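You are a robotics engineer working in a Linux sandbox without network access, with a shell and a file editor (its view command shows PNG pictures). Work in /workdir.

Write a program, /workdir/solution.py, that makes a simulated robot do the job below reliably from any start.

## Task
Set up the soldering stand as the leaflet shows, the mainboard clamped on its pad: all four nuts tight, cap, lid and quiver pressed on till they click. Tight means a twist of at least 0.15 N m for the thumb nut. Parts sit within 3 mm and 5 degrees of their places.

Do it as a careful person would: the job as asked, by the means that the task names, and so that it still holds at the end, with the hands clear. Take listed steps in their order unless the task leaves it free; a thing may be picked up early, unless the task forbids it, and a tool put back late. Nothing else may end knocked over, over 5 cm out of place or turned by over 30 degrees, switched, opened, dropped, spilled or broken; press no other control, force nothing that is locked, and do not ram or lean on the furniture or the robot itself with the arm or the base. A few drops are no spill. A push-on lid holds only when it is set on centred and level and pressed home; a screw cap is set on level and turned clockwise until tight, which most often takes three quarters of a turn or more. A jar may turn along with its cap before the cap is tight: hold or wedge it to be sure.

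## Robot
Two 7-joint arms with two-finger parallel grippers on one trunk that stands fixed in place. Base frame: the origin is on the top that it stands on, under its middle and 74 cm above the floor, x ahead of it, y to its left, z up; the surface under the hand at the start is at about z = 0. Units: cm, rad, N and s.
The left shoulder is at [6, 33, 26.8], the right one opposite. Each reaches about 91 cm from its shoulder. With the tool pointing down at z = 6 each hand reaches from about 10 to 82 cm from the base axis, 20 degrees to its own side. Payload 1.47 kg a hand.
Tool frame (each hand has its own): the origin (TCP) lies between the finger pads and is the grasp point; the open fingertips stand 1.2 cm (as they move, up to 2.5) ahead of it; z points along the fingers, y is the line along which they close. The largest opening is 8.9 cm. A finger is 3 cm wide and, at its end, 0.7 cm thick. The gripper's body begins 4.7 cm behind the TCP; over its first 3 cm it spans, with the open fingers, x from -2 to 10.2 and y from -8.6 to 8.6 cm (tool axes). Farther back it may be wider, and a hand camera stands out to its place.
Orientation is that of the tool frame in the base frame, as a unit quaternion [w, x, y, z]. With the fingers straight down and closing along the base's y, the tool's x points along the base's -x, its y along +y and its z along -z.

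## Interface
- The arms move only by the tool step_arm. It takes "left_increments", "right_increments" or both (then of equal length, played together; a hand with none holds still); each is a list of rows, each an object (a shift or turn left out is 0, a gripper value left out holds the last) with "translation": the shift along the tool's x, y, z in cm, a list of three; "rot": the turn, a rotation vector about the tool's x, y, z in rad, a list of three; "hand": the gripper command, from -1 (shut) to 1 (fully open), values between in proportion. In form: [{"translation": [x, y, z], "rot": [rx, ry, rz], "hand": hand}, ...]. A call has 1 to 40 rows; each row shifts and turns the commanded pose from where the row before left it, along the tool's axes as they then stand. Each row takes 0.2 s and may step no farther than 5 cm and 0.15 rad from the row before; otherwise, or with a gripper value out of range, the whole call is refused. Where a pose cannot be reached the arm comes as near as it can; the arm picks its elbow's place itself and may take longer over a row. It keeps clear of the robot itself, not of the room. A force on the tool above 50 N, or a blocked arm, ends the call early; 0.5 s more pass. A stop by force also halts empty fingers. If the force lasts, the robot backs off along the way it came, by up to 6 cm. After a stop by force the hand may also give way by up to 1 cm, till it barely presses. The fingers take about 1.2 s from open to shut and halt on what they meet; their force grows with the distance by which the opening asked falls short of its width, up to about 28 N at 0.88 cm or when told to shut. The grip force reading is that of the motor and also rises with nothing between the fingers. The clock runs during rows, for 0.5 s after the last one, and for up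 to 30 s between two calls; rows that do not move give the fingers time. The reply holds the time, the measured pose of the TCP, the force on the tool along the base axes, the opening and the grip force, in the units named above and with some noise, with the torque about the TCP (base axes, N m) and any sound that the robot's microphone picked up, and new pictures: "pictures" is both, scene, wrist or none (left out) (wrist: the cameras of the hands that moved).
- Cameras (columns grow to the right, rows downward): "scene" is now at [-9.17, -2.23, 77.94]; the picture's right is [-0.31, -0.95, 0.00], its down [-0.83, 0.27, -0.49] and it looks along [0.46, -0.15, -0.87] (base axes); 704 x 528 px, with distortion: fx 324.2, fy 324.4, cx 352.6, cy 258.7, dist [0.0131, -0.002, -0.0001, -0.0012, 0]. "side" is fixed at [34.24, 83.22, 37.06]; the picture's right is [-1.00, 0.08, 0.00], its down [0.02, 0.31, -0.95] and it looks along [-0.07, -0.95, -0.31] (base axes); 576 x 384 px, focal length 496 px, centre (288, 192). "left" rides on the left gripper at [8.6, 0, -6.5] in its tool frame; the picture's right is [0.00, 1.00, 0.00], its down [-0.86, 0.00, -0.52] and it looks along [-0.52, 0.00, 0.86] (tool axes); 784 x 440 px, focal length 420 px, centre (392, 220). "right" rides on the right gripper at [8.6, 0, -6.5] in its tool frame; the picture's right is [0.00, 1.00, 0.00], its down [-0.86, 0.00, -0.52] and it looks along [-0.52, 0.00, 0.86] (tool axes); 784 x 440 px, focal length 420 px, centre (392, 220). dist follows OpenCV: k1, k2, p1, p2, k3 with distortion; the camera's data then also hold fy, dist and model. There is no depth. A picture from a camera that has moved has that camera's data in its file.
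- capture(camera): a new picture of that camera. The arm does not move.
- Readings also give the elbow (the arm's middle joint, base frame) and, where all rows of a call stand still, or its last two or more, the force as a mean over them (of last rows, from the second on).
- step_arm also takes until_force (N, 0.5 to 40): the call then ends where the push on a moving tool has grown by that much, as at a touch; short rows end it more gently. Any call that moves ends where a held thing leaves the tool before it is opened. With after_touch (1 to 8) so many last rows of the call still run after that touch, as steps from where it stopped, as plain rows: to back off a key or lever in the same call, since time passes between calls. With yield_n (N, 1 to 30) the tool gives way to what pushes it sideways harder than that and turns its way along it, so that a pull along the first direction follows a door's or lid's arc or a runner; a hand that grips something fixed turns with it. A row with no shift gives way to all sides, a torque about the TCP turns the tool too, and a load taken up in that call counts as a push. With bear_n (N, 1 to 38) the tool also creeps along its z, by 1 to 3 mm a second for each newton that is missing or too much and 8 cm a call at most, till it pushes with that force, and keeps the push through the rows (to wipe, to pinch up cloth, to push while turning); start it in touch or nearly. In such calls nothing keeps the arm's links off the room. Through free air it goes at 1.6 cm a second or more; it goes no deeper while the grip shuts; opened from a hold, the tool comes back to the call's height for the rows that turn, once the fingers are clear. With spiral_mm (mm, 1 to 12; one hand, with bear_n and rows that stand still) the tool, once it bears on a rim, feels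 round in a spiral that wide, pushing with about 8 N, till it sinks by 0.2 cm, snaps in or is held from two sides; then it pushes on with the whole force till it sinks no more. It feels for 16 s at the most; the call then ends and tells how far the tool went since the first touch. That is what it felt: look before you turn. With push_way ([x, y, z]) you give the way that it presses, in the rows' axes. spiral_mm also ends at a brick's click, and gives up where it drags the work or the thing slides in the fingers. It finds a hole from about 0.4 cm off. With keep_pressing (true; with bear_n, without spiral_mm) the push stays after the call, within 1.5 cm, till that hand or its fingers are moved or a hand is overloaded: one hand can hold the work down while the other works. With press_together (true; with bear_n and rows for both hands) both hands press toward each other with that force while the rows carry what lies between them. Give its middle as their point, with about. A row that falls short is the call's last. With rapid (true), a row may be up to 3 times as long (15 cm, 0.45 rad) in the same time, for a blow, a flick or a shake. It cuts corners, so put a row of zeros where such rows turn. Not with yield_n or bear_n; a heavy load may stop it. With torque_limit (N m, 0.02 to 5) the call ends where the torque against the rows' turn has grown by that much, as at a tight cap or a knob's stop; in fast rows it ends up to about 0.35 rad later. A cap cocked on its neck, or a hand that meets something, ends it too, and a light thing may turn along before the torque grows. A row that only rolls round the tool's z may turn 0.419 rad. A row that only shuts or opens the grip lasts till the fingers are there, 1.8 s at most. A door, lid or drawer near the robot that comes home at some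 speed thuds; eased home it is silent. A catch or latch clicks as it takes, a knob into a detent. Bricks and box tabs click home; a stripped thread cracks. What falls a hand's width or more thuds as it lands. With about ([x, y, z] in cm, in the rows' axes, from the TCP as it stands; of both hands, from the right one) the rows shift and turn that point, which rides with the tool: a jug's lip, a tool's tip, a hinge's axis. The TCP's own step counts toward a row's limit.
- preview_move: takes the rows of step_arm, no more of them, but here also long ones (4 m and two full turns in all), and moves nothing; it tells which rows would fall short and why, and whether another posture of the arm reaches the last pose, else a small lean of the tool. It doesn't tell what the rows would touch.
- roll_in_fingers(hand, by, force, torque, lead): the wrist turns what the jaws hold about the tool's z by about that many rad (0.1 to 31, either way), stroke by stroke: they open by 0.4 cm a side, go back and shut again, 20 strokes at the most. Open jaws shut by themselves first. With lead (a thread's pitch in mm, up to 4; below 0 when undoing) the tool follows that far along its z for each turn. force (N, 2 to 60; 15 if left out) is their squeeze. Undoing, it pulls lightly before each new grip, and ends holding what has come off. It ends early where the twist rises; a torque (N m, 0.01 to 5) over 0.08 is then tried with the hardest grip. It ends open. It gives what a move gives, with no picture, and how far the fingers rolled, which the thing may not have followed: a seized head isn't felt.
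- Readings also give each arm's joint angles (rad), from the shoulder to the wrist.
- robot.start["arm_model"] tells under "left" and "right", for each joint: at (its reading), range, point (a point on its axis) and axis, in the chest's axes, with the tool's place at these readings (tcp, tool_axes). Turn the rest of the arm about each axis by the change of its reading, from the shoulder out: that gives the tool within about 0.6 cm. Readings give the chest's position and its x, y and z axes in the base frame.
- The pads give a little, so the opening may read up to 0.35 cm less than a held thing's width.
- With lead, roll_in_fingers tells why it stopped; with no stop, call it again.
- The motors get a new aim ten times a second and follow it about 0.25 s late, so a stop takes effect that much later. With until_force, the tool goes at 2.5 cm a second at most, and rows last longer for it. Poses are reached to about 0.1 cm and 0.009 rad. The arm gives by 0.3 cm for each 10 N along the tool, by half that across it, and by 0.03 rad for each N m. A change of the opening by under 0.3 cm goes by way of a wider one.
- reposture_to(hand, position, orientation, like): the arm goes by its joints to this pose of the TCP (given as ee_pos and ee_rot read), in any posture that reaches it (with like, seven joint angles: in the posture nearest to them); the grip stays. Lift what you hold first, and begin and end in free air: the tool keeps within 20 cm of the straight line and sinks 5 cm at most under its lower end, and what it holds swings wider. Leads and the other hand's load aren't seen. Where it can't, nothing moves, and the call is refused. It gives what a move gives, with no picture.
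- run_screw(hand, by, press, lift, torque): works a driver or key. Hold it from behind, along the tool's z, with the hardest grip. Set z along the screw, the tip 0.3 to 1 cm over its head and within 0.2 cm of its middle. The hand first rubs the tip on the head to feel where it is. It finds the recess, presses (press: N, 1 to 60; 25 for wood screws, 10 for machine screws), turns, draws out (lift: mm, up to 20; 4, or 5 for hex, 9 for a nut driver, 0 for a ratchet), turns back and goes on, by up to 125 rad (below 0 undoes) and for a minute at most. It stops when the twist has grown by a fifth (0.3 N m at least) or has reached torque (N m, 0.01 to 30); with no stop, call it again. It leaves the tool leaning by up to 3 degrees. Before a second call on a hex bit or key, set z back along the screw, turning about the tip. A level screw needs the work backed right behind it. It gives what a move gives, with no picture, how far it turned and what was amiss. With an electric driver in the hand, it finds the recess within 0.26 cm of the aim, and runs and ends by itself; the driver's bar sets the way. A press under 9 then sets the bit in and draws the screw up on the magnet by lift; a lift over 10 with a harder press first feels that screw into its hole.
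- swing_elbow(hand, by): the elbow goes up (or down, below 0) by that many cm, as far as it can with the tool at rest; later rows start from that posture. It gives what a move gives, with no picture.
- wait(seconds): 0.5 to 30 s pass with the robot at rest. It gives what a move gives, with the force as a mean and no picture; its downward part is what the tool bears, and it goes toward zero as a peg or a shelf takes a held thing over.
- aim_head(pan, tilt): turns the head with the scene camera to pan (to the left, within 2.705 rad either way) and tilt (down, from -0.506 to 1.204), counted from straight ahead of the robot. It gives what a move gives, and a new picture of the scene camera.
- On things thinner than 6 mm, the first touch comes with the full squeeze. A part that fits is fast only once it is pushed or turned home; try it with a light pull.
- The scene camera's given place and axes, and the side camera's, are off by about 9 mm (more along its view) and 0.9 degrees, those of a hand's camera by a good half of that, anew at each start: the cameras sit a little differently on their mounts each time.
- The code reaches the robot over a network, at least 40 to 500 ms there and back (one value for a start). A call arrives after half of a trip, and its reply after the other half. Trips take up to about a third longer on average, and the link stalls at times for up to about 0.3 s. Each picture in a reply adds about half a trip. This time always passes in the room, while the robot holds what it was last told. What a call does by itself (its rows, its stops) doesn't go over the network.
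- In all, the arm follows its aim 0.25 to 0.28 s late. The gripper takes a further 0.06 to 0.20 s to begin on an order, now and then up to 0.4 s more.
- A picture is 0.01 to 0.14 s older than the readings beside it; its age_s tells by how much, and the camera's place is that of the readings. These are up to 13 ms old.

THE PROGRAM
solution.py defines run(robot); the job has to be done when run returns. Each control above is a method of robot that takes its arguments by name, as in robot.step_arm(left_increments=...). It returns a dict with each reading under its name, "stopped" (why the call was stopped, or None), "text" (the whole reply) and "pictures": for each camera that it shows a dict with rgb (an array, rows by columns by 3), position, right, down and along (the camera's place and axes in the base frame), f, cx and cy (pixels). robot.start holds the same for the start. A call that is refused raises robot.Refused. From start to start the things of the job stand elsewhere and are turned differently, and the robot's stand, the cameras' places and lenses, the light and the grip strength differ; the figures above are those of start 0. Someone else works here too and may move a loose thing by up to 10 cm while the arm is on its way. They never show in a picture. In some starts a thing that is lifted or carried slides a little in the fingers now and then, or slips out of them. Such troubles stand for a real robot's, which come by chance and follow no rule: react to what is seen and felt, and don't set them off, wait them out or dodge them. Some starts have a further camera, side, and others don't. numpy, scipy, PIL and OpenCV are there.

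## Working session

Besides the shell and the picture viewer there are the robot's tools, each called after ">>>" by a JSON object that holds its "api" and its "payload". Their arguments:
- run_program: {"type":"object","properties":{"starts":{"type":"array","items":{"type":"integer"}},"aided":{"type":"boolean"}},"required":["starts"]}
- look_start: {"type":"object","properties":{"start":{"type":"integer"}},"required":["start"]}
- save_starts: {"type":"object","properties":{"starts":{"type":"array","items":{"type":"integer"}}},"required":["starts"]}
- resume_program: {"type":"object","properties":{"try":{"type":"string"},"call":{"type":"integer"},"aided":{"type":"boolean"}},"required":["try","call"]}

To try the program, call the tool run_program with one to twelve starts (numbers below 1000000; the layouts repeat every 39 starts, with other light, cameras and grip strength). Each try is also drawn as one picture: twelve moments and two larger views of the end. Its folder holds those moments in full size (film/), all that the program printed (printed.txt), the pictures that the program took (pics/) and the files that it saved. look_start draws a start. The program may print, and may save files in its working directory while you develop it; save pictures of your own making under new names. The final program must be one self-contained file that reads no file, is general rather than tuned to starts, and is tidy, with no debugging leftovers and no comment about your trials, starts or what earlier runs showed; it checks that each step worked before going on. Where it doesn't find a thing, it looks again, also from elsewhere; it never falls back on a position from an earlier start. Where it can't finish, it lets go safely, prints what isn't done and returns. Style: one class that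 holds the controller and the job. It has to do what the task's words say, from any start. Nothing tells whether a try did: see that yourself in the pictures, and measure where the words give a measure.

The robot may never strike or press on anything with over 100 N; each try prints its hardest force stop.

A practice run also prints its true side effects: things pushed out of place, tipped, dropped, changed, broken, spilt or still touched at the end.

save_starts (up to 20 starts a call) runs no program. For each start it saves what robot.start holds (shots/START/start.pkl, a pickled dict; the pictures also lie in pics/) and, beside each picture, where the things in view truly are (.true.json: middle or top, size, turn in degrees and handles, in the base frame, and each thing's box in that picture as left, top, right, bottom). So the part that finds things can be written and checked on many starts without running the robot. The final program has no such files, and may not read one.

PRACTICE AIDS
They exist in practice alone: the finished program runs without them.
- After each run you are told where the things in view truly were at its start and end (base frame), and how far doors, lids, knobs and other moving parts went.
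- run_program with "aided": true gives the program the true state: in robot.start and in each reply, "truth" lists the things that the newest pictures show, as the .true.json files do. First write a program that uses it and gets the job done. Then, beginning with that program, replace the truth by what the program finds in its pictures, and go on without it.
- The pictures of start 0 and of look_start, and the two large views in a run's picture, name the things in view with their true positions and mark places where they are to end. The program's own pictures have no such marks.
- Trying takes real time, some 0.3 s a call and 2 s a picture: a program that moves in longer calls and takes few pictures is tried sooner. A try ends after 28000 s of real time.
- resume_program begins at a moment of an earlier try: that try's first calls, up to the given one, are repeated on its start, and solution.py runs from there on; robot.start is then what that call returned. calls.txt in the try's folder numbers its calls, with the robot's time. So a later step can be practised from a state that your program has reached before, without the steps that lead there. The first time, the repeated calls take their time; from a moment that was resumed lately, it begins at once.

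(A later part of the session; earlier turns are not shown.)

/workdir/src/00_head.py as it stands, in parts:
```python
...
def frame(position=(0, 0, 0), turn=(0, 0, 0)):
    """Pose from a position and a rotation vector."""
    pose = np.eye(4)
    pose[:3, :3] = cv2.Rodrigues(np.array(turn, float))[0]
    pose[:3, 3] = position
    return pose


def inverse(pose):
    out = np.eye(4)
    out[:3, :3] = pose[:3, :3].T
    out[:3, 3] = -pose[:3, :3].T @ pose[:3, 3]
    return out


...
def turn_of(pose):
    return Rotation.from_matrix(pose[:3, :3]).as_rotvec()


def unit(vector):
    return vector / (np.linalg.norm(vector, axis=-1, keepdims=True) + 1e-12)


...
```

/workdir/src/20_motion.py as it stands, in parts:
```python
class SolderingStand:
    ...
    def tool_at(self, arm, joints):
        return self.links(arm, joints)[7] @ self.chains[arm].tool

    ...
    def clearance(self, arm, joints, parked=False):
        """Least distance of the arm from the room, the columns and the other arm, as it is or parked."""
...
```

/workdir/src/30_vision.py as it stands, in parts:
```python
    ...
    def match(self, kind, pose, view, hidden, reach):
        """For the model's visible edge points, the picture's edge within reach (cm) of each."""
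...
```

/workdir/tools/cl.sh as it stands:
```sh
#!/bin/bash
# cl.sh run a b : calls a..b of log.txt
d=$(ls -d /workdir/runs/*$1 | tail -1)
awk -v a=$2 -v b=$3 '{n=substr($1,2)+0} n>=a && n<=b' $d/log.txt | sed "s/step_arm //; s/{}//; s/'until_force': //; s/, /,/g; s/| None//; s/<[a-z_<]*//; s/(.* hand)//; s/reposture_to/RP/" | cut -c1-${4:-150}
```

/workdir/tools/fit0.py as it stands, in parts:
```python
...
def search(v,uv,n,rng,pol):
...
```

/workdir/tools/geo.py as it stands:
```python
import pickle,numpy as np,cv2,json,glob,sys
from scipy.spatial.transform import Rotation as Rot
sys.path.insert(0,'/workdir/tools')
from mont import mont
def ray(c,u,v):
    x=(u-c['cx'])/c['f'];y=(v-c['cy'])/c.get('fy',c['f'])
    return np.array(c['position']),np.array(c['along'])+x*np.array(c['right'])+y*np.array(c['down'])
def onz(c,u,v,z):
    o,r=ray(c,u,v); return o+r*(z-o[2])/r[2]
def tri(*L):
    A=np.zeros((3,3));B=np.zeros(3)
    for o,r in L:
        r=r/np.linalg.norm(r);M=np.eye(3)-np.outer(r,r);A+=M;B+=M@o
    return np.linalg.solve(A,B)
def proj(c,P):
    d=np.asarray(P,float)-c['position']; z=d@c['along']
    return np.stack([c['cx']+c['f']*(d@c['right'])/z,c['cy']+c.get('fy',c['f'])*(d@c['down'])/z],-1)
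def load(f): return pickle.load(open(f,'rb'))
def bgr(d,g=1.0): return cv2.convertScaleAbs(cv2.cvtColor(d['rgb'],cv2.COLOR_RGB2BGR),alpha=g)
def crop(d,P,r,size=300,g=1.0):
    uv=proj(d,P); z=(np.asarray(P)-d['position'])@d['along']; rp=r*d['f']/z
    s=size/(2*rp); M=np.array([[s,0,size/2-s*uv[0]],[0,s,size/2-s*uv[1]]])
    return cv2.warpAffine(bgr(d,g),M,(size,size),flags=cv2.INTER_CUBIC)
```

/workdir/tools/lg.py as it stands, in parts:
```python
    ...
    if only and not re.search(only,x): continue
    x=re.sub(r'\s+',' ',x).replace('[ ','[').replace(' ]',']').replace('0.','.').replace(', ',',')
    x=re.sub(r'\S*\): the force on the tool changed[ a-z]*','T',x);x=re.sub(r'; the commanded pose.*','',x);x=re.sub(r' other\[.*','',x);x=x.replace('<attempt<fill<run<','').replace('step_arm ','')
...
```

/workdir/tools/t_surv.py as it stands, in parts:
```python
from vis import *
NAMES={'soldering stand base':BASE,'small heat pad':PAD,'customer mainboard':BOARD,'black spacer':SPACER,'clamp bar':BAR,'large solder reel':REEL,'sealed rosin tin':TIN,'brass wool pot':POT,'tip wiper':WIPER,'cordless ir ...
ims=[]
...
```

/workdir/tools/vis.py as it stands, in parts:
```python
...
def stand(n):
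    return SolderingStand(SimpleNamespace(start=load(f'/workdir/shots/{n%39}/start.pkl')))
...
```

```bash
cd /workdir && tools/cl.sh 013_start59 192 228 250 | cut -c1-250; python3 tools/lg.py 013_start60 560 1083 "locate|plan|POSTURE|ODD|=====" 30
```

```text
#192 t450.2 r n1 grip  -> [44.14,-39.16,2.74] F[-0.4,-0.4,0.1] w1.36 g28.0  | 
#193 t453.3 r n10 lower {9.0} -> [44.13,-39.14,7.26] F[0.4,-0.4,0.9] w1.36 g27.5  | 
#194 t454.8 r n3 rise  -> [44.08,-39.12,13.99] F[1.1,-0.1,0.4] w1.36 g27.7  | 
#195 t457.6 RP r n0 swing  -> [54.01,-43.79,26.71] F[-0.1,0.3,-0.9] w1.36 g28.4  | q[0.44,-0.35,-0.5,2.55,1.28,-0.07,-0.5]
#195 t457.6 RP r n0 swing  -> [54.01,-43.79,26.71] F[-0.1,0.3,-0.9] w1.36 g28.4 | refused: it found no way there; nothing moved | q[0.44,-0.35,-0.5,2.55,1.28,-0.07,-0.5] / LIKE[0.98,-0.53,-0.95,2.61,2.6,-0.94,-1.91] pos[26.2,-38.9,14.0] other[-0.02,-
#195 t457.6 RP r n0 swing  -> [54.01,-43.79,26.71] F[-0.1,0.3,-0.9] w1.36 g28.4 | refused: it found no way there; nothing moved | q[0.44,-0.35,-0.5,2.55,1.28,-0.07,-0.5] / LIKE[0.99,-0.54,-0.95,2.61,2.6,-0.94,-2.96] pos[26.2,-38.9,14.0] other[-0.02,-
#195 t457.6 RP r n0 swing  -> [54.01,-43.79,26.71] F[-0.1,0.3,-0.9] w1.36 g28.4 | refused: it found no way there; nothing moved | q[0.44,-0.35,-0.5,2.55,1.28,-0.07,-0.5] / LIKE[0.99,-0.54,-0.96,2.61,2.6,-0.94,2.8] pos[26.2,-38.8,14.0] other[-0.02,-0.
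#195 t457.6 RP r n0 swing  -> [54.01,-43.79,26.71] F[-0.1,0.3,-0.9] w1.36 g28.4 | refused: it found no way there; nothing moved | q[0.44,-0.35,-0.5,2.55,1.28,-0.07,-0.5] / LIKE[0.99,-0.53,-0.95,2.61,2.6,-0.94,-0.6] pos[26.2,-38.9,14.0] other[-0.02,-0
#196 t462.9 RP r n0 swing  -> [44.18,-39.14,14.02] F[-0.1,-0.2,0.4] w1.36 g28.3  | q[-0.12,-0.15,-0.04,2.47,-0.01,0.82,0.9]
#197 t464.6 r n4 travel  -> [44.24,-39.2,4.29] F[-0.3,0.7,0.9] w1.36 g28.3  | 
#198 t468.5 r n16 lower {2.0} -> [44.13,-39.15,2.78] F[0.0,-0.4,0.1] w1.36 g27.8 | row 15 : TOUCH | 
#199 t469.8 r n1 grip  -> [44.14,-39.15,2.77] F[-0.3,0.9,0.6] w2.2 g0.2  | 
#200 t471.6 r n5 let_go  -> [44.12,-39.25,7.23] F[-0.1,0.0,-0.6] w2.2 g0.0  | 
#201 t473.6 r n3 rise  -> [44.05,-39.24,14.0] F[-1.2,0.1,-1.1] w2.2 g0.1  | 
#202 t475.7 r n1 grip  -> [44.1,-39.25,14.03] F[-0.5,0.4,0.5] w8.9 g0.1  | 
#203 t479.2 RP r n0 swing  -> [40.23,-63.83,28.45] F[-0.5,-0.3,0.5] w8.9 g0.1  | q[-0.68,-0.19,-0.08,2.12,0.08,1.04,-1.29]
#204 t482.1 RP r n0 swing  -> [22.09,-44.46,14.07] F[0.8,0.2,-0.5] w8.9 g0.1  | q[-0.74,-0.04,-0.2,2.48,0.25,1.57,-2.93] / LIKE[-0.94,-0.04,0.0,2.48,0.25,1.58,-2.93] pos[22.0,-44.5,14.0] other[-0.02,-0.5,0.01,1.65,0.0,2.0,2.89]
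#205 t483.6 r n3 travel  -> [17.98,-41.57,8.99] F[-0.4,-1.0,-0.5] w8.9 g0.0  | 
#206 t485.3 r n3 rise  -> [22.1,-44.32,14.01] F[-0.4,0.7,0.5] w8.9 g0.0  | 
#207 t489.8 RP r n0 swing  -> [43.01,-38.76,23.93] F[-0.6,0.3,0.3] w8.9 g0.0  | q[-0.08,-0.14,-0.04,2.13,-0.05,1.38,0.14]
#208 t494.0 RP r n0 swing  -> [22.54,-22.18,14.06] F[1.6,-0.7,0.0] w8.9 g0.0  | q[0.61,-0.04,0.29,2.48,-0.25,1.58,2.92] / LIKE[0.9,-0.04,0.0,2.48,-0.26,1.58,2.93] pos[22.5,-22.2,14.0] other[-0.02,-0.5,0.01,1.65,0.0,2.0,2.89]
#209 t495.4 r n3 travel  -> [18.25,-25.03,9.03] F[0.3,1.2,0.3] w8.9 g0.1  | 
#210 t498.3 r n3 rise  -> [22.37,-22.68,13.97] F[0.3,-1.3,-0.2] w8.9 g0.0  | 
#211 t501.0 RP r n0 swing  -> [40.44,-0.08,28.11] F[1.3,0.3,-0.1] w8.9 g0.0  | q[0.79,-0.28,-0.14,2.34,0.51,0.71,1.44]
#212 t503.7 RP r n0 swing  -> [59.6,-25.77,52.61] F[-0.2,0.2,-0.9] w8.9 g0.1  | q[0.99,-0.51,-0.57,2.18,1.26,-0.14,-0.03]
#213 t506.0 RP r n0 swing  -> [50.27,-35.22,26.01] F[-0.3,-0.5,-0.2] w8.9 g0.0  | q[1.3,-0.6,-0.93,2.39,1.92,-0.66,-1.16]
#214 t508.3 RP r n0 swing  -> [21.73,-33.41,14.06] F[-0.3,0.4,0.4] w8.9 g0.1  | q[1.66,-0.74,-1.3,2.57,2.58,-1.22,-2.28]
#215 t509.7 r n3 travel  -> [15.32,-33.26,7.61] F[-0.1,-0.2,0.3] w8.9 g0.0  | 
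#216 t512.0 r n1 grip  -> [16.01,-33.09,7.77] F[11.4,-0.1,2.1] w3.0 g5.1  | 
#217 t513.3 r n7 lower {4.0} -> [16.1,-33.02,7.73] F[1.7,-0.2,0.2] w2.81 g0.1 | row 2 : TOUCH (hand on the robot's body) | 
#218 t514.4 r n1 grip  -> [16.1,-33.01,7.73] F[2.7,-0.4,-0.1] w2.81 g0.1  | 
#219 t516.2 r n5 let_go  -> [15.99,-33.06,12.2] F[0.5,-0.4,-0.5] w2.81 g0.2  | 
#220 t517.8 r n1 rise  -> [17.67,-33.02,14.07] F[0.6,-0.3,0.1] w2.81 g0.1  | 
#221 t519.9 r n1 grip  -> [17.68,-33.06,14.02] F[0.0,-0.1,-0.3] w8.91 g0.1  | 
#222 t522.5 RP r n0 swing  -> [50.85,-46.4,24.65] F[-0.2,0.0,-0.3] w8.91 g0.0  | q[0.28,-0.41,-0.55,2.6,1.44,0.19,-2.57]
#223 t525.2 RP r n0 swing  -> [22.02,-44.51,13.96] F[0.3,0.6,0.3] w8.91 g0.0  | q[-0.84,-0.04,-0.1,2.48,0.25,1.57,-2.93] / LIKE[-0.94,-0.04,0.0,2.48,0.25,1.58,-2.93] pos[22.1,-44.5,14.0] other[-0.02,-0.5,0.01,1.65,0.0,2.0,2.89]
#224 t526.6 r n3 travel  -> [18.05,-41.64,9.04] F[0.3,0.5,-0.4] w8.91 g0.0  | 
#225 t528.2 r n3 rise  -> [22.02,-44.34,14.03] F[-0.7,0.3,0.2] w8.91 g0.0  | 
#226 t532.8 RP r n0 swing  -> [42.89,-38.82,23.91] F[-0.3,0.3,0.0] w8.91 g0.0  | q[-0.09,-0.14,-0.04,2.13,-0.06,1.38,0.14]
#227 t536.9 RP r n0 swing  -> [22.59,-22.22,13.99] F[0.1,-0.5,-0.1] w8.91 g0.1  | q[0.73,-0.04,0.18,2.48,-0.26,1.57,2.92] / LIKE[0.9,-0.04,0.0,2.48,-0.26,1.58,2.93] pos[22.5,-22.3,14.0] other[-0.02,-0.5,0.01,1.65,0.0,2.0,2.89]
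#228 t538.4 r n3 travel  -> [18.34,-24.94,9.08] F[0.6,-0.1,0.6] w8.91 g0.0  | 
586#275 POSTURE refused: it found no way there; nothing moved q[1.05,-.55,-.97,2.61,2.58,-.95,-2.37] LIKE[.99,-.39,-.48,2.58,1.29,-.07,-1.23] pos[51.3,16.6,26.8]
615#288 locate spacer [46.01 14.5 .06] 1 .81
615#288 plan spacer left direct .09 [. . 2.77] lean 0 slants [0,0] to [28. 3.6 1.] 0 
661#309 ===== 4 spacer
670#313 ODD travel<views_from<views_on<l None right hand out of reach,approached as far as the arm can: row 1 (row 1: the arm would meet the other arm; short by .4 cm and .0 rad)
688#322 locate spacer [5.19 19.03 .12] 1 .79
688#322 plan spacer left direct .14 [. . 2.77] lean 0 slants [0,0] to [36. 9.4 1.] 0 
703#329 ODD travel<seize<attempt<fill<ru None left hand out of reach,approached as far as the arm can: row 3 (row 3: the arm would meet the robot's body; short by 1.2 cm and .0 rad)
727#342 locate spacer [2.79 36.76 .07] 0 .81
727#342 plan spacer left direct .01 [. . 2.77] lean 0 slants [0,0] to [36. 9.4 1.] 0 
753#354 POSTURE refused: it found no way there; nothing moved q[1.04,-.56,-.97,2.61,2.57,-.96,-2.38] LIKE[.85,-.36,-.49,2.55,1.29,-.07,-1.24] pos[54.0,23.1,27.3]
782#369 locate spacer [2.8 36.9 .06] 1 .81
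782#369 plan spacer left direct .09 [. . 2.77] lean 0 slants [0,0] to [36. 9.4 1.] 0 
808#381 POSTURE refused: it found no way there; nothing moved q[1.06,-.56,-.96,2.61,2.58,-.96,-2.36] LIKE[.86,-.37,-.48,2.55,1.29,-.08,-1.75] pos[53.8,22.6,27.4]
833#393 ODD travel<views_from<views_on<l None right hand out of reach,approached as far as the arm can: row 2 (row 2: the arm would meet the other arm; short by 1.7 cm and .0 rad)
834#394 ODD rise<travel<views_from<views None right hand out of reach,approached as far as the arm can: row 1 (row 1: the arm would meet the other arm; short by 1.8 cm and .0 rad)
834#394 POSTURE refused: it found no way there; nothing moved q[1.13,.08,.25,2.34,.77,.63,-1.72] LIKE[1.18,.14,-.2,2.19,.43,.62,.06] pos[32.6,11.9,15.0]
838#396 ODD rise<park<travel<views_from< None right hand out of reach,approached as far as the arm can: row 1 (row 1: the arm would meet the other arm; short by 1.7 cm and .0 rad)
861#407 locate spacer [5.21 19.03 .07] 1 .82
861#407 plan spacer left direct .37 [. . 2.77] lean 0 slants [0,0] to [36. 9.4 1.] 0 
867#410 POSTURE refused: it found no way there; nothing moved q[1.19,-.45,1.2,2.48,-1.71,-.33,2.88] LIKE[.94,-1.47,.67,2.91,-2.33,-1.1,2.97] pos[-2.5,15.0,17.9]
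883#416 ODD travel<views_from<views_on<l None right hand out of reach,approached as far as the arm can: row 2 (row 2: the arm would meet the other arm; short by 1.6 cm and .0 rad)
884#417 ODD rise<travel<views_from<views None right hand out of reach,approached as far as the arm can: row 1 (row 1: the arm would meet the other arm; short by 1.4 cm and .0 rad)
902#426 locate spacer [5.17 19.04 .03] 1 .8
902#426 plan spacer right direct 1.52 [.1 . 2.96] lean 10 slants [10,10] to [36. 9.4 1.] 0 
919#433 ODD travel<seize<attempt<fill<ru None right hand out of reach,approached as far as the arm can: row 4 (row 4: the arm would meet the other arm; short by 1.6 cm and .0 rad)
935#440 locate spacer [2.8 36.88 .06] 0 .79
935#440 plan spacer left direct .34 [. . 2.77] lean 0 slants [0,0] to [36. 9.4 1.] 0 
962#453 POSTURE refused: it found no way there; nothing moved q[1.03,-.56,-.96,2.62,2.58,-.95,-2.38] LIKE[.85,-.36,-.48,2.55,1.29,-.07,-2.28] pos[53.9,23.0,27.2]
988#465 ODD travel<views_from<views_on<l None right hand out of reach,approached as far as the arm can: row 2 (row 2: the arm would meet the other arm; short by 1.6 cm and .0 rad)
... 37
```

```bash
cd /workdir/tools && sed -i "s/\.replace('0\.','\.')//; s/^    x=re.sub(r'\\\\S\*\\\\): the force/    x=re.sub(r'(?<!\\\\d)0\\\\.','.',x);x=re.sub(r'\\\\S*\\\\): the force/" lg.py && grep -n "sub" lg.py | cut -c1-200; cat > t_ref.py <<'E'
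from vis import *
import re
s=stand(1)
rows=[]
for d in sorted(glob.glob('/workdir/runs/013_start*')):
    last={}
    for l in open(d+'/log.txt'):
        m=re.match(r'#(\d+) t([\d.]+) (\w+) (\w) .* w([\d.]+) g([\d.]+)',l);arm='left' if m[4]=='l' else 'right'
        if m[3]!='reposture_to': last.pop(arm,None);continue
        q=np.array(eval(re.search(r'q(\[.*?\])',l)[1]));like=re.search(r'LIKE(\[.*?\])',l)
        held=float(m[6])>15 and float(m[5])>.5
        if 'refused' in l: rows.append((d[-2:],m[1],arm,q,np.array(eval(like[1])),held,False))
        elif arm in last and 'stopped' not in l: rows.append((d[-2:],m[1],arm,last[arm],q,held,True))
        last[arm]=q
seen=set();out=[]
for st,n,arm,a,b,held,ok in rows:
    key=(ok,held,*np.round(a[1:6]*2),*np.round(b[1:6]*2))
    if key in seen: continue
    seen.add(key)
    T=np.array([s.tool_at(arm,a+t*(b-a)) for t in np.linspace(0,1,21)]);P=T[:,:3,3]
    u=unit(P[-1]-P[0]);t=np.clip((P-P[0])@u,0,np.linalg.norm(P[-1]-P[0]));dev=np.linalg.norm(P-P[0]-t[:,None]*u,axis=1).max()
    sink=min(P[0,2],P[-1,2])-P[:,2].min();tilt=np.degrees(np.arccos(-T[:,2,2]))
    cl=min(s.clearance(arm,a+t*(b-a),True) for t in np.linspace(0,1,11))
    if not ok or max(abs(a[4]),abs(b[4]))>1.2 or dev>9: out.append((ok,held,f'{st}#{n} dev{dev:.1f} sink{sink:.1f} tilt{tilt[0]:.0f},{tilt.max():.0f},{tilt[-1]:.0f} cl{cl:.1f} dq{(b-a).round(1)}'))
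for o in sorted(out): print(int(o[0]),int(o[1]),o[2])
E
python3 t_ref.py | awk '{k=$1$2; if (n[k]++<16) print}'
```

```text
16:    x=re.sub(r'\s+',' ',x).replace('[ ','[').replace(' ]',']').replace(', ',',')
17:    x=re.sub(r'(?<!\d)0\.','.',x);x=re.sub(r'\S*\): the force on the tool changed[ a-z]*','T',x);x=re.sub(r'; the commanded pose.*','',x);x=re.sub(r' other\[.*','',x);x=x.replace('<attempt<fill<run
0 0 46#1576 dev1.7 sink0.0 tilt30,30,0 cl5.0 dq[ 0.2  0.1  0.1 -0.3 -0.1 -0.3 -0.1]
0 0 60#216 dev0.8 sink0.0 tilt28,28,28 cl1.3 dq[ 0.4 -0.3 -0.6  0.1 -0.2 -0.   3.2]
0 0 60#230 dev4.7 sink0.0 tilt58,113,113 cl11.6 dq[-0.1 -0.4  0.4 -0.3 -0.5  0.   0.1]
0 0 60#394 dev1.3 sink0.0 tilt29,29,18 cl1.5 dq[ 0.1  0.1 -0.4 -0.1 -0.3 -0.   1.8]
0 0 60#410 dev4.8 sink1.0 tilt42,42,33 cl1.7 dq[-0.2 -1.  -0.5  0.4 -0.6 -0.8  0.1]
0 0 60#412 dev2.5 sink0.0 tilt80,80,29 cl13.7 dq[ 0.2 -0.  -0.4 -0.3  0.2  1.  -0.1]
0 0 60#596 dev2.4 sink0.0 tilt29,49,49 cl1.9 dq[ 0.6 -0.3 -0.6 -0.3 -0.7 -0.2 -0.7]
0 0 60#620 dev1.0 sink0.0 tilt29,30,30 cl1.6 dq[ 0.1 -0.4 -0.4  0.1 -0.3  0.   3.2]
0 0 64#1011 dev0.5 sink0.0 tilt4,4,0 cl2.2 dq[-0.1 -0.3  0.4  0.2  0.  -0.1 -0.4]
0 0 64#32 dev1.5 sink0.0 tilt17,57,57 cl0.8 dq[ 0.4  0.6  0.2 -0.3 -0.7  0.6  1.6]
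0 0 64#365 dev9.4 sink0.1 tilt0,81,81 cl13.6 dq[ 0.1 -0.1  0.3  0.5 -1.1 -1.3  1.2]
0 0 64#638 dev5.5 sink0.0 tilt90,90,89 cl1.8 dq[-0.6  0.2 -0.2  0.3  0.2 -0.2 -1. ]
0 0 64#684 dev5.7 sink0.0 tilt96,96,59 cl-1.1 dq[ 0.   0.2  0.1  0.7 -0.1  0.1 -0.2]
0 0 64#715 dev0.2 sink0.0 tilt0,12,12 cl0.7 dq[ 0.  -0.3 -0.  -0.   0.1 -0.5 -0.3]
0 0 64#860 dev0.3 sink0.0 tilt10,27,27 cl0.6 dq[-0.4  0.2 -0.  -0.3 -0.4 -0.4  0. ]
0 0 64#912 dev6.6 sink0.0 tilt10,56,56 cl1.2 dq[ 0.  -0.5 -0.3 -0.5 -0.2  0.2 -0. ]
0 1 40#156 dev8.7 sink0.0 tilt0,54,54 cl8.3 dq[-0.3  0.3  0.4 -0.2 -1.3  0.9  1.2]
0 1 40#2102 dev8.7 sink0.0 tilt30,61,59 cl5.3 dq[-0.   0.3  0.2 -0.4 -1.1  1.1  1.4]
0 1 40#2123 dev11.4 sink0.0 tilt31,61,56 cl5.5 dq[ 0.1  0.3  0.2 -0.4 -1.3  1.1 -1.7]
0 1 40#2123 dev4.9 sink0.0 tilt31,65,65 cl5.5 dq[-0.2  0.   0.2 -0.  -0.8  0.9 -1.6]
0 1 40#2144 dev4.2 sink0.0 tilt30,69,69 cl5.4 dq[ 0.   0.1  0.1 -0.4 -0.8  0.5 -1. ]
0 1 40#2144 dev7.8 sink0.0 tilt30,67,67 cl5.4 dq[ 0.7  0.1 -0.4 -0.4 -1.5  0.6  1.2]
0 1 40#249 dev9.5 sink0.0 tilt0,55,55 cl8.6 dq[-0.3  0.4  0.5 -0.2 -1.3  0.9  1.3]
0 1 40#538 dev7.9 sink0.1 tilt10,59,59 cl7.1 dq[-0.7  0.4  0.5 -0.3 -1.4  1.1  1. ]
0 1 40#567 dev7.3 sink0.1 tilt10,58,58 cl7.2 dq[-0.7  0.4  0.6 -0.2 -1.4  0.9  0.2]
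0 1 40#596 dev7.8 sink0.1 tilt10,60,59 cl8.5 dq[-0.7  0.4  0.6 -0.3 -1.3  1.1  1.2]
0 1 40#737 dev5.0 sink0.0 tilt11,50,50 cl7.1 dq[-0.4  0.2  0.2 -0.1 -1.3  0.8  0.8]
0 1 46#1082 dev9.3 sink0.0 tilt62,63,0 cl9.4 dq[ 0.6 -0.6 -0.6  0.6  1.3 -1.  -0.8]
0 1 46#1259 dev6.0 sink0.0 tilt55,55,1 cl5.9 dq[ 0.6 -0.3 -0.5  0.2  1.3 -0.9  1. ]
0 1 46#1366 dev5.7 sink0.0 tilt53,53,0 cl9.6 dq[ 1.2 -0.3 -0.4  0.1  1.3 -0.9 -1.3]
0 1 46#1416 dev10.8 sink0.0 tilt40,57,50 cl13.6 dq[-0.2  0.2 -0.4 -0.1  1.   0.8 -0.7]
0 1 46#1416 dev4.0 sink0.0 tilt40,57,50 cl13.6 dq[ 1.   0.3 -0.4 -0.1  1.2  0.6  0.4]
1 0 40#147 dev7.0 sink0.2 tilt1,84,84 cl13.6 dq[ 0.7 -0.  -0.4  0.5  1.3 -1.5 -0.3]
1 0 40#148 dev2.9 sink0.0 tilt84,84,62 cl13.6 dq[ 0.3 -0.  -0.2  0.3  0.5 -0.7 -0. ]
1 0 40#149 dev4.6 sink0.0 tilt62,62,0 cl8.3 dq[ 0.4 -0.  -0.2  0.2  0.8 -0.8 -0.3]
1 0 40#165 dev8.3 sink0.0 tilt58,58,0 cl13.6 dq[-0.4  0.5  0.5 -0.4 -1.2  1.   2.1]
1 0 40#2095 dev3.7 sink0.0 tilt54,56,30 cl5.2 dq[ 0.4 -0.  -0.2  0.   1.2 -0.7 -2.1]
1 0 40#2111 dev4.5 sink0.0 tilt53,53,0 cl9.6 dq[-0.3  0.   0.2 -0.1 -1.2  0.7  0.3]
1 0 40#2153 dev4.6 sink0.0 tilt53,53,1 cl9.9 dq[-0.3  0.   0.2 -0.  -1.3  0.7 -1.2]
1 0 40#261 dev3.2 sink0.0 tilt56,72,70 cl13.6 dq[-0.2  0.1  0.2 -0.2 -0.8  0.6  1.3]
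1 0 40#267 dev6.7 sink0.0 tilt26,75,75 cl13.6 dq[ 0.  -0.2 -0.3 -0.1  0.8 -0.8 -1.5]
1 0 40#268 dev10.4 sink0.0 tilt75,75,0 cl8.5 dq[ 0.5 -0.2 -0.5  0.4  1.4 -1.  -2.3]
1 0 40#29 dev1.4 sink0.0 tilt29,57,57 cl4.1 dq[ 0.6 -0.1  0.1  0.5 -1.4 -0.   2.3]
1 0 40#293 dev6.7 sink0.0 tilt26,76,76 cl13.6 dq[ 0.2 -0.2 -0.4 -0.1  0.8 -0.8 -1.5]
1 0 40#294 dev10.4 sink0.0 tilt76,76,0 cl8.3 dq[ 0.5 -0.2 -0.5  0.4  1.3 -1.  -2.3]
1 0 40#529 dev3.0 sink0.5 tilt0,86,86 cl13.6 dq[ 0.7  0.  -0.2  0.5  1.5 -1.3 -1.4]
1 0 40#530 dev2.4 sink0.0 tilt86,87,63 cl13.6 dq[ 0.8 -0.1 -0.4  0.3  0.4 -0.9 -0.5]
1 0 40#546 dev3.2 sink0.0 tilt58,87,87 cl13.6 dq[-0.7  0.1  0.3 -0.3 -0.6  0.8  0. ]
1 1 40#157 dev0.0 sink0.0 tilt0,0,0 cl8.3 dq[ 0.  0. -0. -0.  0.  0. -0.]
1 1 40#2103 dev0.0 sink0.0 tilt30,30,30 cl5.3 dq[-0.1  0.   0.  -0.   0.1  0.  -0.1]
1 1 40#597 dev0.0 sink0.0 tilt10,10,10 cl8.5 dq[ 0.1  0.  -0.1 -0.1 -0.   0.  -0. ]
1 1 40#738 dev0.0 sink0.0 tilt11,12,12 cl7.1 dq[0. 0. 0. 0. 0. 0. 0.]
1 1 46#1083 dev9.2 sink0.0 tilt62,62,0 cl13.6 dq[-0.4  0.6  0.4 -0.6 -1.3  1.   0.8]
1 1 46#1260 dev7.5 sink0.0 tilt55,59,47 cl13.6 dq[ 0.3 -0.8 -0.3  0.2 -1.2  1.  -0.4]
1 1 46#1367 dev5.9 sink0.0 tilt53,53,0 cl13.6 dq[-1.1  0.3  0.2 -0.2 -1.3  0.9  1.3]
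1 1 46#1387 dev10.4 sink0.0 tilt61,90,89 cl13.6 dq[-0.7 -0.2  0.9  0.1 -2.  -0.5  1.1]
1 1 46#1388 dev4.2 sink0.0 tilt89,89,54 cl12.0 dq[-0.3 -0.1  0.4  0.1 -1.  -0.2  0.5]
1 1 46#1389 dev4.6 sink0.0 tilt54,54,10 cl4.8 dq[-0.4 -0.1  0.5  0.1 -0.9 -0.3  0.5]
1 1 46#1487 dev5.4 sink0.0 tilt52,52,1 cl13.6 dq[-1.4  0.2  0.5 -0.1 -1.3  0.9  1.2]
1 1 46#1570 dev4.3 sink0.0 tilt69,69,10 cl6.8 dq[ 1.1 -0.1 -0.5  0.1  1.8 -0.4 -1.8]
1 1 46#1581 dev7.0 sink0.0 tilt74,74,10 cl6.8 dq[ 0.4  0.1 -0.2  0.6  0.6 -0.2  0.1]
1 1 52#581 dev2.0 sink0.0 tilt67,67,1 cl13.6 dq[-0.9  0.6  0.8 -0.4 -1.3  0.4 -1.1]
1 1 59#107 dev4.9 sink0.0 tilt53,53,1 cl13.6 dq[-0.7  0.2  0.4 -0.1 -1.3  0.9  1.6]
1 1 59#1210 dev4.2 sink0.0 tilt71,71,16 cl8.5 dq[ 0.2 -0.2 -0.2  0.1  0.7 -0.8 -0.7]
```

```bash
cd /workdir/tools && cat >> t_ref.py <<'E'
print('----')
seen=set();out=[]
for st,n,arm,a,b,held,ok in rows:
    key=(ok,held,*np.round(a[1:6]*2),*np.round(b[1:6]*2))
    if key in seen or not held: continue
    seen.add(key)
    ts=np.linspace(0,1,21);T=np.array([s.tool_at(arm,a+t*(b-a)) for t in ts])
    w=turn_of(inverse(T[0])@T[-1]);S=np.array([T[0]@frame(turn=w*t) for t in ts])
    zdev=np.degrees(np.arccos(np.clip((S[:,:3,2]*T[:,:3,2]).sum(1),-1,1))).max()
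    g=T[:,2,:3];gd=np.degrees(np.arccos(np.clip(g@g[0],-1,1)));ge=np.degrees(np.arccos(np.clip(g@g[-1],-1,1)))
    if not ok or gd.max()>25: out.append((ok,(gd+ge).max()-gd[-1],f'{st}#{n} zdev{zdev:.0f} grav from start max{gd.max():.0f} end{gd[-1]:.0f} from end max{ge.max():.0f} near{np.minimum(gd,ge).max():.0f} exc{(gd+ge).max()-gd[-1]:.0f} q5 {a[4]:.1f}>{b[4]:.1f} q6 {a[5]:.1f}>{b[5]:.1f} dq7 {b[6]-a[6]:.1f}'))
for o in sorted(out): print('X',int(o[0]),o[2])
E
python3 t_ref.py | grep '^X' | awk '{k=$2; a[k,n[k]++]=$0} END{for(k=0;k<2;k++){st=int(n[k]/17)+1; for(i=0;i<n[k];i+=st) print a[k,i]; print a[k,n[k]-1]}}'
```

```text
X 0 59#481 zdev7 grav from start max30 end30 from end max30 near14 exc0 q5 -0.1>1.3 q6 0.3>-0.2 dq7 -0.7
X 0 59#1282 zdev4 grav from start max87 end87 from end max87 near43 exc0 q5 2.1>1.6 q6 -0.3>0.5 dq7 -0.6
X 0 40#538 zdev21 grav from start max69 end69 from end max69 near34 exc1 q5 2.6>1.2 q6 -1.1>-0.0 dq7 1.0
X 0 40#596 zdev22 grav from start max69 end69 from end max69 near34 exc1 q5 2.6>1.3 q6 -1.1>0.0 dq7 1.2
X 0 46#1568 zdev2 grav from start max24 end24 from end max24 near13 exc2 q5 -1.0>-1.8 q6 -0.1>-0.5 dq7 -0.0
X 0 46#1575 zdev7 grav from start max47 end47 from end max47 near24 exc3 q5 2.0>1.4 q6 -0.6>0.3 dq7 0.0
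X 0 59#319 zdev8 grav from start max30 end30 from end max31 near16 exc5 q5 1.2>2.6 q6 -0.2>-0.9 dq7 -0.3
X 0 46#1572 zdev17 grav from start max63 end63 from end max63 near33 exc6 q5 2.6>1.3 q6 -0.8>0.2 dq7 1.6
X 0 59#1286 zdev8 grav from start max54 end54 from end max54 near30 exc8 q5 2.0>1.0 q6 -0.3>0.8 dq7 0.0
X 0 46#1416 zdev12 grav from start max56 end56 from end max56 near32 exc10 q5 -2.1>-0.9 q6 -0.4>0.1 dq7 0.4
X 0 59#1257 zdev7 grav from start max129 end129 from end max129 near67 exc13 q5 1.9>0.8 q6 -0.3>0.8 dq7 -1.2
X 0 40#2123 zdev5 grav from start max82 end82 from end max82 near47 exc14 q5 2.5>1.7 q6 -0.4>0.5 dq7 -1.6
X 0 46#1434 zdev10 grav from start max63 end63 from end max63 near41 exc22 q5 0.0>1.3 q6 0.6>-0.2 dq7 0.9
X 0 46#1790 zdev29 grav from start max56 end56 from end max58 near40 exc25 q5 2.6>1.4 q6 -1.0>-0.1 dq7 2.7
X 0 46#1259 zdev13 grav from start max55 end54 from end max54 near41 exc28 q5 1.3>2.6 q6 -0.0>-0.9 dq7 1.0
X 0 59#319 zdev23 grav from start max87 end30 from end max64 near64 exc119 q5 1.2>2.6 q6 -0.2>-0.8 dq7 3.4
X 0 59#319 zdev23 grav from start max87 end30 from end max64 near64 exc119 q5 1.2>2.6 q6 -0.2>-0.8 dq7 3.4
X 1 67#640 zdev4 grav from start max50 end50 from end max50 near24 exc0 q5 1.0>0.4 q6 0.5>0.6 dq7 0.0
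X 1 46#1389 zdev4 grav from start max63 end63 from end max63 near31 exc0 q5 -1.6>-2.6 q6 -0.7>-1.0 dq7 0.5
X 1 64#617 zdev1 grav from start max53 end53 from end max53 near26 exc0 q5 -2.6>-2.7 q6 -0.1>-1.2 dq7 -0.1
X 1 67#639 zdev1 grav from start max33 end33 from end max33 near16 exc0 q5 1.4>1.0 q6 0.4>0.5 dq7 -0.2
X 1 59#685 zdev6 grav from start max30 end30 from end max30 near15 exc0 q5 0.0>-0.1 q6 2.0>2.0 dq7 0.4
X 1 59#1210 zdev8 grav from start max56 end56 from end max56 near28 exc1 q5 1.9>2.6 q6 -0.4>-1.2 dq7 -0.7
X 1 46#3362 zdev8 grav from start max40 end40 from end max40 near20 exc1 q5 0.1>-0.6 q6 0.6>0.9 dq7 0.5
X 1 46#1388 zdev4 grav from start max38 end38 from end max38 near19 exc1 q5 -0.7>-1.6 q6 -0.5>-0.7 dq7 0.5
X 1 46#1261 zdev3 grav from start max46 end46 from end max46 near23 exc2 q5 0.1>-1.0 q6 1.0>1.9 dq7 -0.4
X 1 67#332 zdev5 grav from start max43 end43 from end max43 near23 exc2 q5 0.8>-0.0 q6 0.8>1.1 dq7 1.0
X 1 67#108 zdev4 grav from start max31 end31 from end max31 near17 exc4 q5 -0.0>0.6 q6 2.0>1.9 dq7 -1.0
X 1 46#1260 zdev4 grav from start max30 end30 from end max30 near17 exc4 q5 1.3>0.1 q6 -0.0>1.0 dq7 -0.4
X 1 59#107 zdev15 grav from start max53 end53 from end max53 near30 exc7 q5 1.2>-0.0 q6 -0.1>0.8 dq7 1.6
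X 1 46#1892 zdev7 grav from start max30 end30 from end max30 near19 exc8 q5 0.0>-0.5 q6 2.0>1.1 dq7 -1.5
X 1 52#581 zdev20 grav from start max70 end67 from end max67 near45 exc27 q5 1.3>-0.0 q6 0.5>0.8 dq7 -1.1
X 1 64#427 zdev25 grav from start max75 end64 from end max64 near50 exc43 q5 1.3>-0.1 q6 0.4>1.0 dq7 -1.3
```

```bash
cd /workdir/tools && cat t_prev.py | head -40; sed -n '/^def run/,$p' ../runs/012_start1/solution.py | head -60; python3 -c "
from vis import *
s=stand(1);print(s.chains['right'].limits)"
```

```text
from vis import *
import re,pickle
def data():
  out=[]
  for n in (1,2,4,5):
    s=stand(n);o=pickle.load(open(f'/workdir/runs/012_start{n}/prev.pkl','rb'))
    for x in o:
        m=re.search(r'\(row (\d+): ([^;]*); short by ([\d.]+)',x['text'])
        k=int(m[1]) if m else 40;why=m[2] if m else 'free';sh=float(m[3]) if m else 0
        if k<=1: 
            dist=None
        else: dist=.55*(k-1)-sh if m else .55*38
        p=x['p1'] if dist is None else shifted(x['p1'],-x['u']*dist)
        q=x['q']
        for a in np.linspace(0,1,6)[1:]:
            pp=shifted(x['p1'],-x['u']*(dist or 0)*a);q2=s.solve('right',pp,q)
            if q2 is None: break
            q=q2
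        out.append(dict(x,s=s,k=k,why=why,p=p,qq=q,ok=q2 is not None,dist=dist))
  return out
if __name__=='__main__':
  D=data();pickle.dump([{k:v for k,v in d.items() if k!='s'} for d in D],open('/tmp/prevD.pkl','wb'))
  for d in D:
    s=d['s'];b=s.balls('right',d['qq'])
    G=np.array([s.column_gap(b[2:,:3],[c])-b[2:,3] for c in COLUMNS]);ci,bi=np.unravel_index(G.argmin(),G.shape)
    th=s.balls('left',d['other']);g2=(np.linalg.norm(b[:,None,:3]-th[:,:3],axis=2)-th[:,3]-b[:,3:]).min()
    print(d['c'][:2],f"{d['d']:5.2f} y{np.degrees(d['yaw']):4.0f} z{d['z']:4.1f} l{d['lean']:5.2f} k{d['k']:2d} R{np.linalg.norm(d['p'][:2,3]-d['c'][:2]):5.1f} gap{G.min():5.1f} col{ci} ball{bi+2:2d} arm{g2:5.1f}",d['why'][-12:],'' if d['ok'] else 'IK')
def run(robot):
    s=SolderingStand(robot);n=_which(robot,STARTS);out=[]
    try:
        for a in ARMS: s.park(a)
        s.measure_room();arm='right'
        cases={1:[((0,0),0.),((0,0),-1.2)],2:[((6,33),-1.3),((6,33),-.6)],4:[((6,-33),0.),((6,-33),1.1)],5:[((0,0),-.6),((6,33),-1.75)]}[n]
        for c,d in cases:
            c=np.array([*c,0.]);u=np.array([np.cos(d),np.sin(d),0]);R=26. if d!=-1.2 else 20.
            for yaw in np.arange(8)*np.pi/4:
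                p0=hand_down(c+u*R+UP*16,d+yaw)
                if not s.travel(arm,p0): print('no',c,d,yaw);continue
                for z in (2.5,13.):
                    for lean in (0,-.35,.45):
                        p1=hand_down(c+u*R+UP*z,d+yaw,lean);ch=inverse(s.pose(arm))@p1
                        rows=[{'translation':ch[:3,3].tolist(),'rot':turn_of(ch).tolist()}]+[{'translation':(-.55*u@p1[:3,:3]).tolist()}]*38
                        try: r=robot.preview_move(right_increments=rows)
                        except robot.Refused as e: r={'text':'refused '+str(e)}
                        if len(out)<2: print(r)
                        out.append(dict(c=c,u=u,d=d,yaw=yaw,z=z,lean=lean,p1=p1,q=s.joints(arm),other=s.joints('left'),text=r['text']))
                _pickle.dump(out,open('prev.pkl','wb'))
    finally: print(' '*3000)
STARTS= {1: [37.29, 11.95, 31.2, 39.4, -24.3, 30.25], 2: [39.0, 3.46, 30.31, 40.54, -49.64, 25.9], 4: [39.03, -3.27, 29.22, 40.26, -49.86, 28.4], 5: [42.06, 19.33, 24.61, 41.69, -20.07, 27.43]}
[[-3.05  3.05]
 [-2.02  2.06]
 [-3.05  3.05]
 [-0.05  3.16]
 [-3.05  3.05]
 [-1.66  3.11]
 [-3.05  3.05]]
```

```bash
cd /workdir/tools && python3 - <<'E'
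from vis import *
import re,pickle
o=pickle.load(open('/workdir/runs/012_start4/prev.pkl','rb'))
for x in o:
    if x['z']>5: continue
    m=re.search(r'\(row (\d+): ([^;]*); short by ([\d.]+)',x['text']);k=int(m[1]) if m else 40
    print(f"d{x['d']} yaw{np.degrees(x['yaw']):.0f} lean{x['lean']} R{26-.55*(k-1)+(float(m[3]) if m else 0):.1f}",m[2][-22:] if m else '',x['text'].split(')')[-1][:110].replace('\n',' ') if x['lean']==0 else '')
E
```

```text
d0.0 yaw0 lean0 R20.8  meet the robot's body 
d0.0 yaw0 lean-0.35 R31.3  meet the robot's body 
d0.0 yaw0 lean0.45 R15.6  meet the robot's body 
d0.0 yaw45 lean0 R19.4  meet the robot's body 
d0.0 yaw45 lean-0.35 R21.9 (1 is at the shoulder) 
d0.0 yaw45 lean0.45 R12.2  meet the robot's body 
d0.0 yaw90 lean0 R17.8  meet the robot's body 
d0.0 yaw90 lean-0.35 R16.9  meet the robot's body 
d0.0 yaw90 lean0.45 R16.7  meet the robot's body 
d0.0 yaw135 lean0 R17.8  meet the robot's body 
d0.0 yaw135 lean-0.35 R13.1  meet the robot's body 
d0.0 yaw135 lean0.45 R22.3 (1 is at the shoulder) 
d0.0 yaw180 lean0 R17.8  meet the robot's body 
d0.0 yaw180 lean-0.35 R9.9  meet the robot's body 
d0.0 yaw180 lean0.45 R22.9  meet the robot's body 
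d0.0 yaw225 lean0 R17.8  meet the robot's body 
d0.0 yaw225 lean-0.35 R12.5  meet the robot's body 
d0.0 yaw225 lean0.45 R22.2 (1 is at the shoulder) 
d0.0 yaw270 lean0 R17.8  meet the robot's body 
d0.0 yaw270 lean-0.35 R17.0  meet the robot's body 
d0.0 yaw270 lean0.45 R17.3  meet the robot's body 
d0.0 yaw315 lean0 R17.8  meet the robot's body 
d0.0 yaw315 lean-0.35 R22.2  meet the robot's body 
d0.0 yaw315 lean0.45 R12.5  meet the robot's body 
d1.1 yaw0 lean0 R21.0  meet the robot's body 
d1.1 yaw0 lean-0.35 R31.6  meet the robot's body 
d1.1 yaw0 lean0.45 R15.5  meet the robot's body 
d1.1 yaw45 lean0 R19.8  meet the robot's body 
d1.1 yaw45 lean-0.35 R21.9 (1 is at the shoulder) 
d1.1 yaw45 lean0.45 R11.1 (1 is at the shoulder) 
d1.1 yaw90 lean0 R17.7  meet the robot's body 
d1.1 yaw90 lean-0.35 R16.0  meet the robot's body 
d1.1 yaw90 lean0.45 R14.8  meet the robot's body 
d1.1 yaw135 lean0 R17.7  meet the robot's body 
d1.1 yaw135 lean-0.35 R12.0  meet the robot's body 
d1.1 yaw135 lean0.45 R22.4 (1 is at the shoulder) 
d1.1 yaw180 lean0 R17.7  meet the robot's body 
d1.1 yaw180 lean-0.35 R9.2  meet the robot's body 
d1.1 yaw180 lean0.45 R22.9  meet the robot's body 
d1.1 yaw225 lean0 R17.7  meet the robot's body 
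d1.1 yaw225 lean-0.35 R10.7  meet the robot's body 
d1.1 yaw225 lean0.45 R22.2 (1 is at the shoulder) 
d1.1 yaw270 lean0 R17.7  meet the robot's body 
d1.1 yaw270 lean-0.35 R15.6  meet the robot's body 
d1.1 yaw270 lean0.45 R16.1  meet the robot's body 
d1.1 yaw315 lean0 R17.7  meet the robot's body 
d1.1 yaw315 lean-0.35 R22.1  meet the robot's body 
d1.1 yaw315 lean0.45 R12.1  meet the robot's body 
```

```bash
cd /workdir/tools && cat t_bases.py | head -20; cat starts.py | head; ls ../shots/20 ../shots/20/pics; python3 -c "
import json;d=json.load(open('/workdir/shots/20/pics/000_scene.true.json'));print(json.dumps(d)[:900])"
```

```text
from vis import *
for n in range(39):
    T={}
    for f in glob.glob(f'/workdir/shots/{n}/pics/*.true.json'):
        j=json.load(open(f))
        for t in (j if isinstance(j,list) else j.get('things',[])): T[t['name']]=t

    b=[t for k,t in T.items() if 'base' in k][0]
    c=b['centre'];yaw=np.radians(b['turn']) if 'turn' in b else np.radians([v for k,v in b.items() if 'turn' in k or 'yaw' in k][0])
    P=frame((c[0],c[1],0),UP*yaw);R=lambda p:min(np.linalg.norm(carry(P,(*p,0))[:2]-q) for q in ((6,33),(6,-33)))
    near=[(k[:9],round(min(np.linalg.norm(np.subtract(t['centre'][:2],q)) for q in ((6,33),(6,-33))))) for k,t in T.items()]
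    print(n,np.round(c[:2]),round(np.degrees(yaw)),'stud',round(min(map(R,STUDS)),1),'spin',round(R(SPINDLE)),'tin',round(R(TIN_WELL)),'pot',round(R(POT_WELL)),'wip',round(R(WIPER_WELL)),'quiv',round(R(QUIVER_WELL)),[x for x in near if x[1]<15])
import pickle,sys
print('STARTS=',{n:(lambda d:list(d['left_ee_pos'])+list(d['right_ee_pos']))(pickle.load(open(f'/workdir/shots/{n}/start.pkl','rb'))) for n in map(int,sys.argv[1:])})
../shots/20:
pics
start.pkl

../shots/20/pics:
000_left.json
000_left.png
000_left.true.json
000_right.json
000_right.png
000_right.true.json
000_scene.json
000_scene.png
000_scene.true.json
000_side.json
000_side.png
000_side.true.json
{"time_s": 0.0, "things": [{"name": "soldering stand base", "centre": [28.3, -37.0, 2.4], "size": [29.0, 14.0, 4.8], "yaw": -90.0, "tilt": 0, "foot_top_z": [0.0, 4.8], "box": [328, 215, 397, 276]}, {"name": "small heat pad", "centre": [18.1, 2.7, 0.8], "size": [8.4, 5.8, 1.0], "yaw": -32.0, "tilt": 4, "foot_top_z": [0.0, 1.6], "box": [265, 316, 290, 350]}, {"name": "customer mainboard", "centre": [22.3, -14.7, 1.5], "size": [6.3, 4.5, 0.4], "yaw": -90.0, "tilt": 0, "foot_top_z": [1.3, 1.7], "box": [313, 275, 338, 296]}, {"name": "black spacer", "centre": [16.1, -39.2, 0.5], "size": [1.4, 1.4, 1.1], "yaw": -104.0, "tilt": 0, "foot_top_z": [0.0, 1.1]}, {"name": "black spacer", "centre": [44.1, -39.2, 0.5], "size": [1.4, 1.4, 1.1], "yaw": 119.0, "tilt": 0, "foot_top_z": [0.0, 1.1]}, {"name": "black spacer", "centre": [28.1, 5.0, 0.5], "size": [1.4, 1.4, 1.1], "yaw": 95.0, "tilt": 0, "foot_t
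```

```bash
cd /workdir/tools && python3 t_bases.py | sed 's/soldering/s/g; s/black spa/sp/g; s/thumb nut/nut/g' | cut -c1-170
```

```text
0 [ 33. -17.] -90 stud 27.5 spin 41 tin 36 pot 32 wip 25 quiv 31 [('tip wiper', 13)]
1 [33. -2.] -90 stud 37.7 spin 39 tin 34 pot 39 wip 33 quiv 36 [('sp', 13), ('sealed ro', 11)]
2 [ 28. -17.] -90 stud 23.5 spin 37 tin 33 pot 27 wip 20 quiv 26 [('small hea', 14), ('tip wiper', 12)]
3 [33. -2.] -90 stud 37.7 spin 39 tin 34 pot 39 wip 33 quiv 36 []
4 [ 30. -27.] -95 stud 20.3 spin 32 tin 27 pot 27 wip 19 quiv 27 []
5 [32. -2.] -88 stud 37.4 spin 38 tin 33 pot 39 wip 33 quiv 35 []
6 [ 33. -22.] -90 stud 25.2 spin 38 tin 32 pot 31 wip 24 quiv 30 [('brass woo', 12)]
7 [ 30. -22.] 0 stud 20.3 spin 19 tin 14 pot 33 wip 31 quiv 38 []
8 [ 36. -26.] -86 stud 26.6 spin 37 tin 31 pot 34 wip 26 quiv 34 []
9 [28. -7.] -90 stud 30.7 spin 39 tin 34 pot 32 wip 26 quiv 29 [('sp', 14)]
10 [33.  8.] -90 stud 31.2 spin 34 tin 27 pot 44 wip 40 quiv 42 []
11 [32.  8.] -89 stud 30.2 spin 32 tin 26 pot 43 wip 39 quiv 41 []
12 [ 34. -28.] -90 stud 24.0 spin 35 tin 29 pot 31 wip 24 quiv 31 [('tip wiper', 13)]
13 [33. -2.] -90 stud 37.7 spin 39 tin 34 pot 39 wip 33 quiv 36 []
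14 [33. -2.] -90 stud 37.7 spin 39 tin 34 pot 39 wip 33 quiv 36 []
15 [32.  9.] -88 stud 29.6 spin 32 tin 25 pot 43 wip 38 quiv 42 []
16 [36. -2.] -92 stud 39.7 spin 41 tin 35 pot 41 wip 35 quiv 38 []
17 [33. -2.] -90 stud 37.7 spin 39 tin 34 pot 39 wip 33 quiv 36 [('small hea', 12)]
18 [ 22. -16.] -88 stud 19.6 spin 34 tin 30 pot 22 wip 16 quiv 20 [('sp', 14), ('sealed ro', 11)]
19 [ 32. -12.] -85 stud 29.1 spin 43 tin 38 pot 33 wip 26 quiv 31 [('brass woo', 13)]
20 [ 28. -37.] -90 stud 18.3 spin 26 tin 20 pot 28 wip 21 quiv 30 [('sp', 9)]
21 [32.  8.] 91 stud 32.2 spin 38 tin 42 pot 29 wip 35 quiv 26 []
22 [33.  8.] -90 stud 31.2 spin 34 tin 27 pot 44 wip 40 quiv 42 []
23 [25. -2.] 178 stud 32.9 spin 41 tin 44 pot 31 wip 33 quiv 30 []
24 [24. -0.] 1 stud 31.6 spin 31 tin 29 pot 38 wip 38 quiv 42 []
25 [29. -6.] 10 stud 29.5 spin 30 tin 25 pot 43 wip 39 quiv 47 [('large sol', 12)]
26 [ 33. -12.] -90 stud 30.5 spin 44 tin 40 pot 34 wip 27 quiv 32 [('tip wiper', 13)]
27 [34.  8.] -90 stud 32.0 spin 34 tin 28 pot 45 wip 40 quiv 42 []
28 [ 23. -22.] -90 stud 16.5 spin 30 tin 26 pot 21 wip 14 quiv 20 []
29 [28.  6.] -89 stud 28.9 spin 30 tin 24 pot 41 wip 37 quiv 37 [('tip wiper', 14)]
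30 [28. -7.] -90 stud 30.7 spin 39 tin 34 pot 32 wip 26 quiv 29 [('large sol', 14), ('nut', 12)]
31 [33.  8.] -90 stud 31.2 spin 34 tin 27 pot 44 wip 40 quiv 42 []
32 [ 33. -32.] -90 stud 23.3 spin 33 tin 26 pot 31 wip 24 quiv 32 [('nut', 14)]
33 [ 33. -11.] -89 stud 30.7 spin 44 tin 40 pot 34 wip 27 quiv 32 []
34 [33. -3.] -91 stud 36.4 spin 40 tin 34 pot 38 wip 32 quiv 34 [('sp', 11)]
35 [ 33. -12.] -90 stud 30.5 spin 44 tin 40 pot 34 wip 27 quiv 32 []
36 [33.  8.] -90 stud 31.2 spin 34 tin 27 pot 44 wip 40 quiv 42 []
37 [34.  8.] -89 stud 31.8 spin 34 tin 28 pot 45 wip 40 quiv 43 []
38 [ 33. -17.] -90 stud 27.5 spin 41 tin 36 pot 32 wip 25 quiv 31 [('brass woo', 13)]
```

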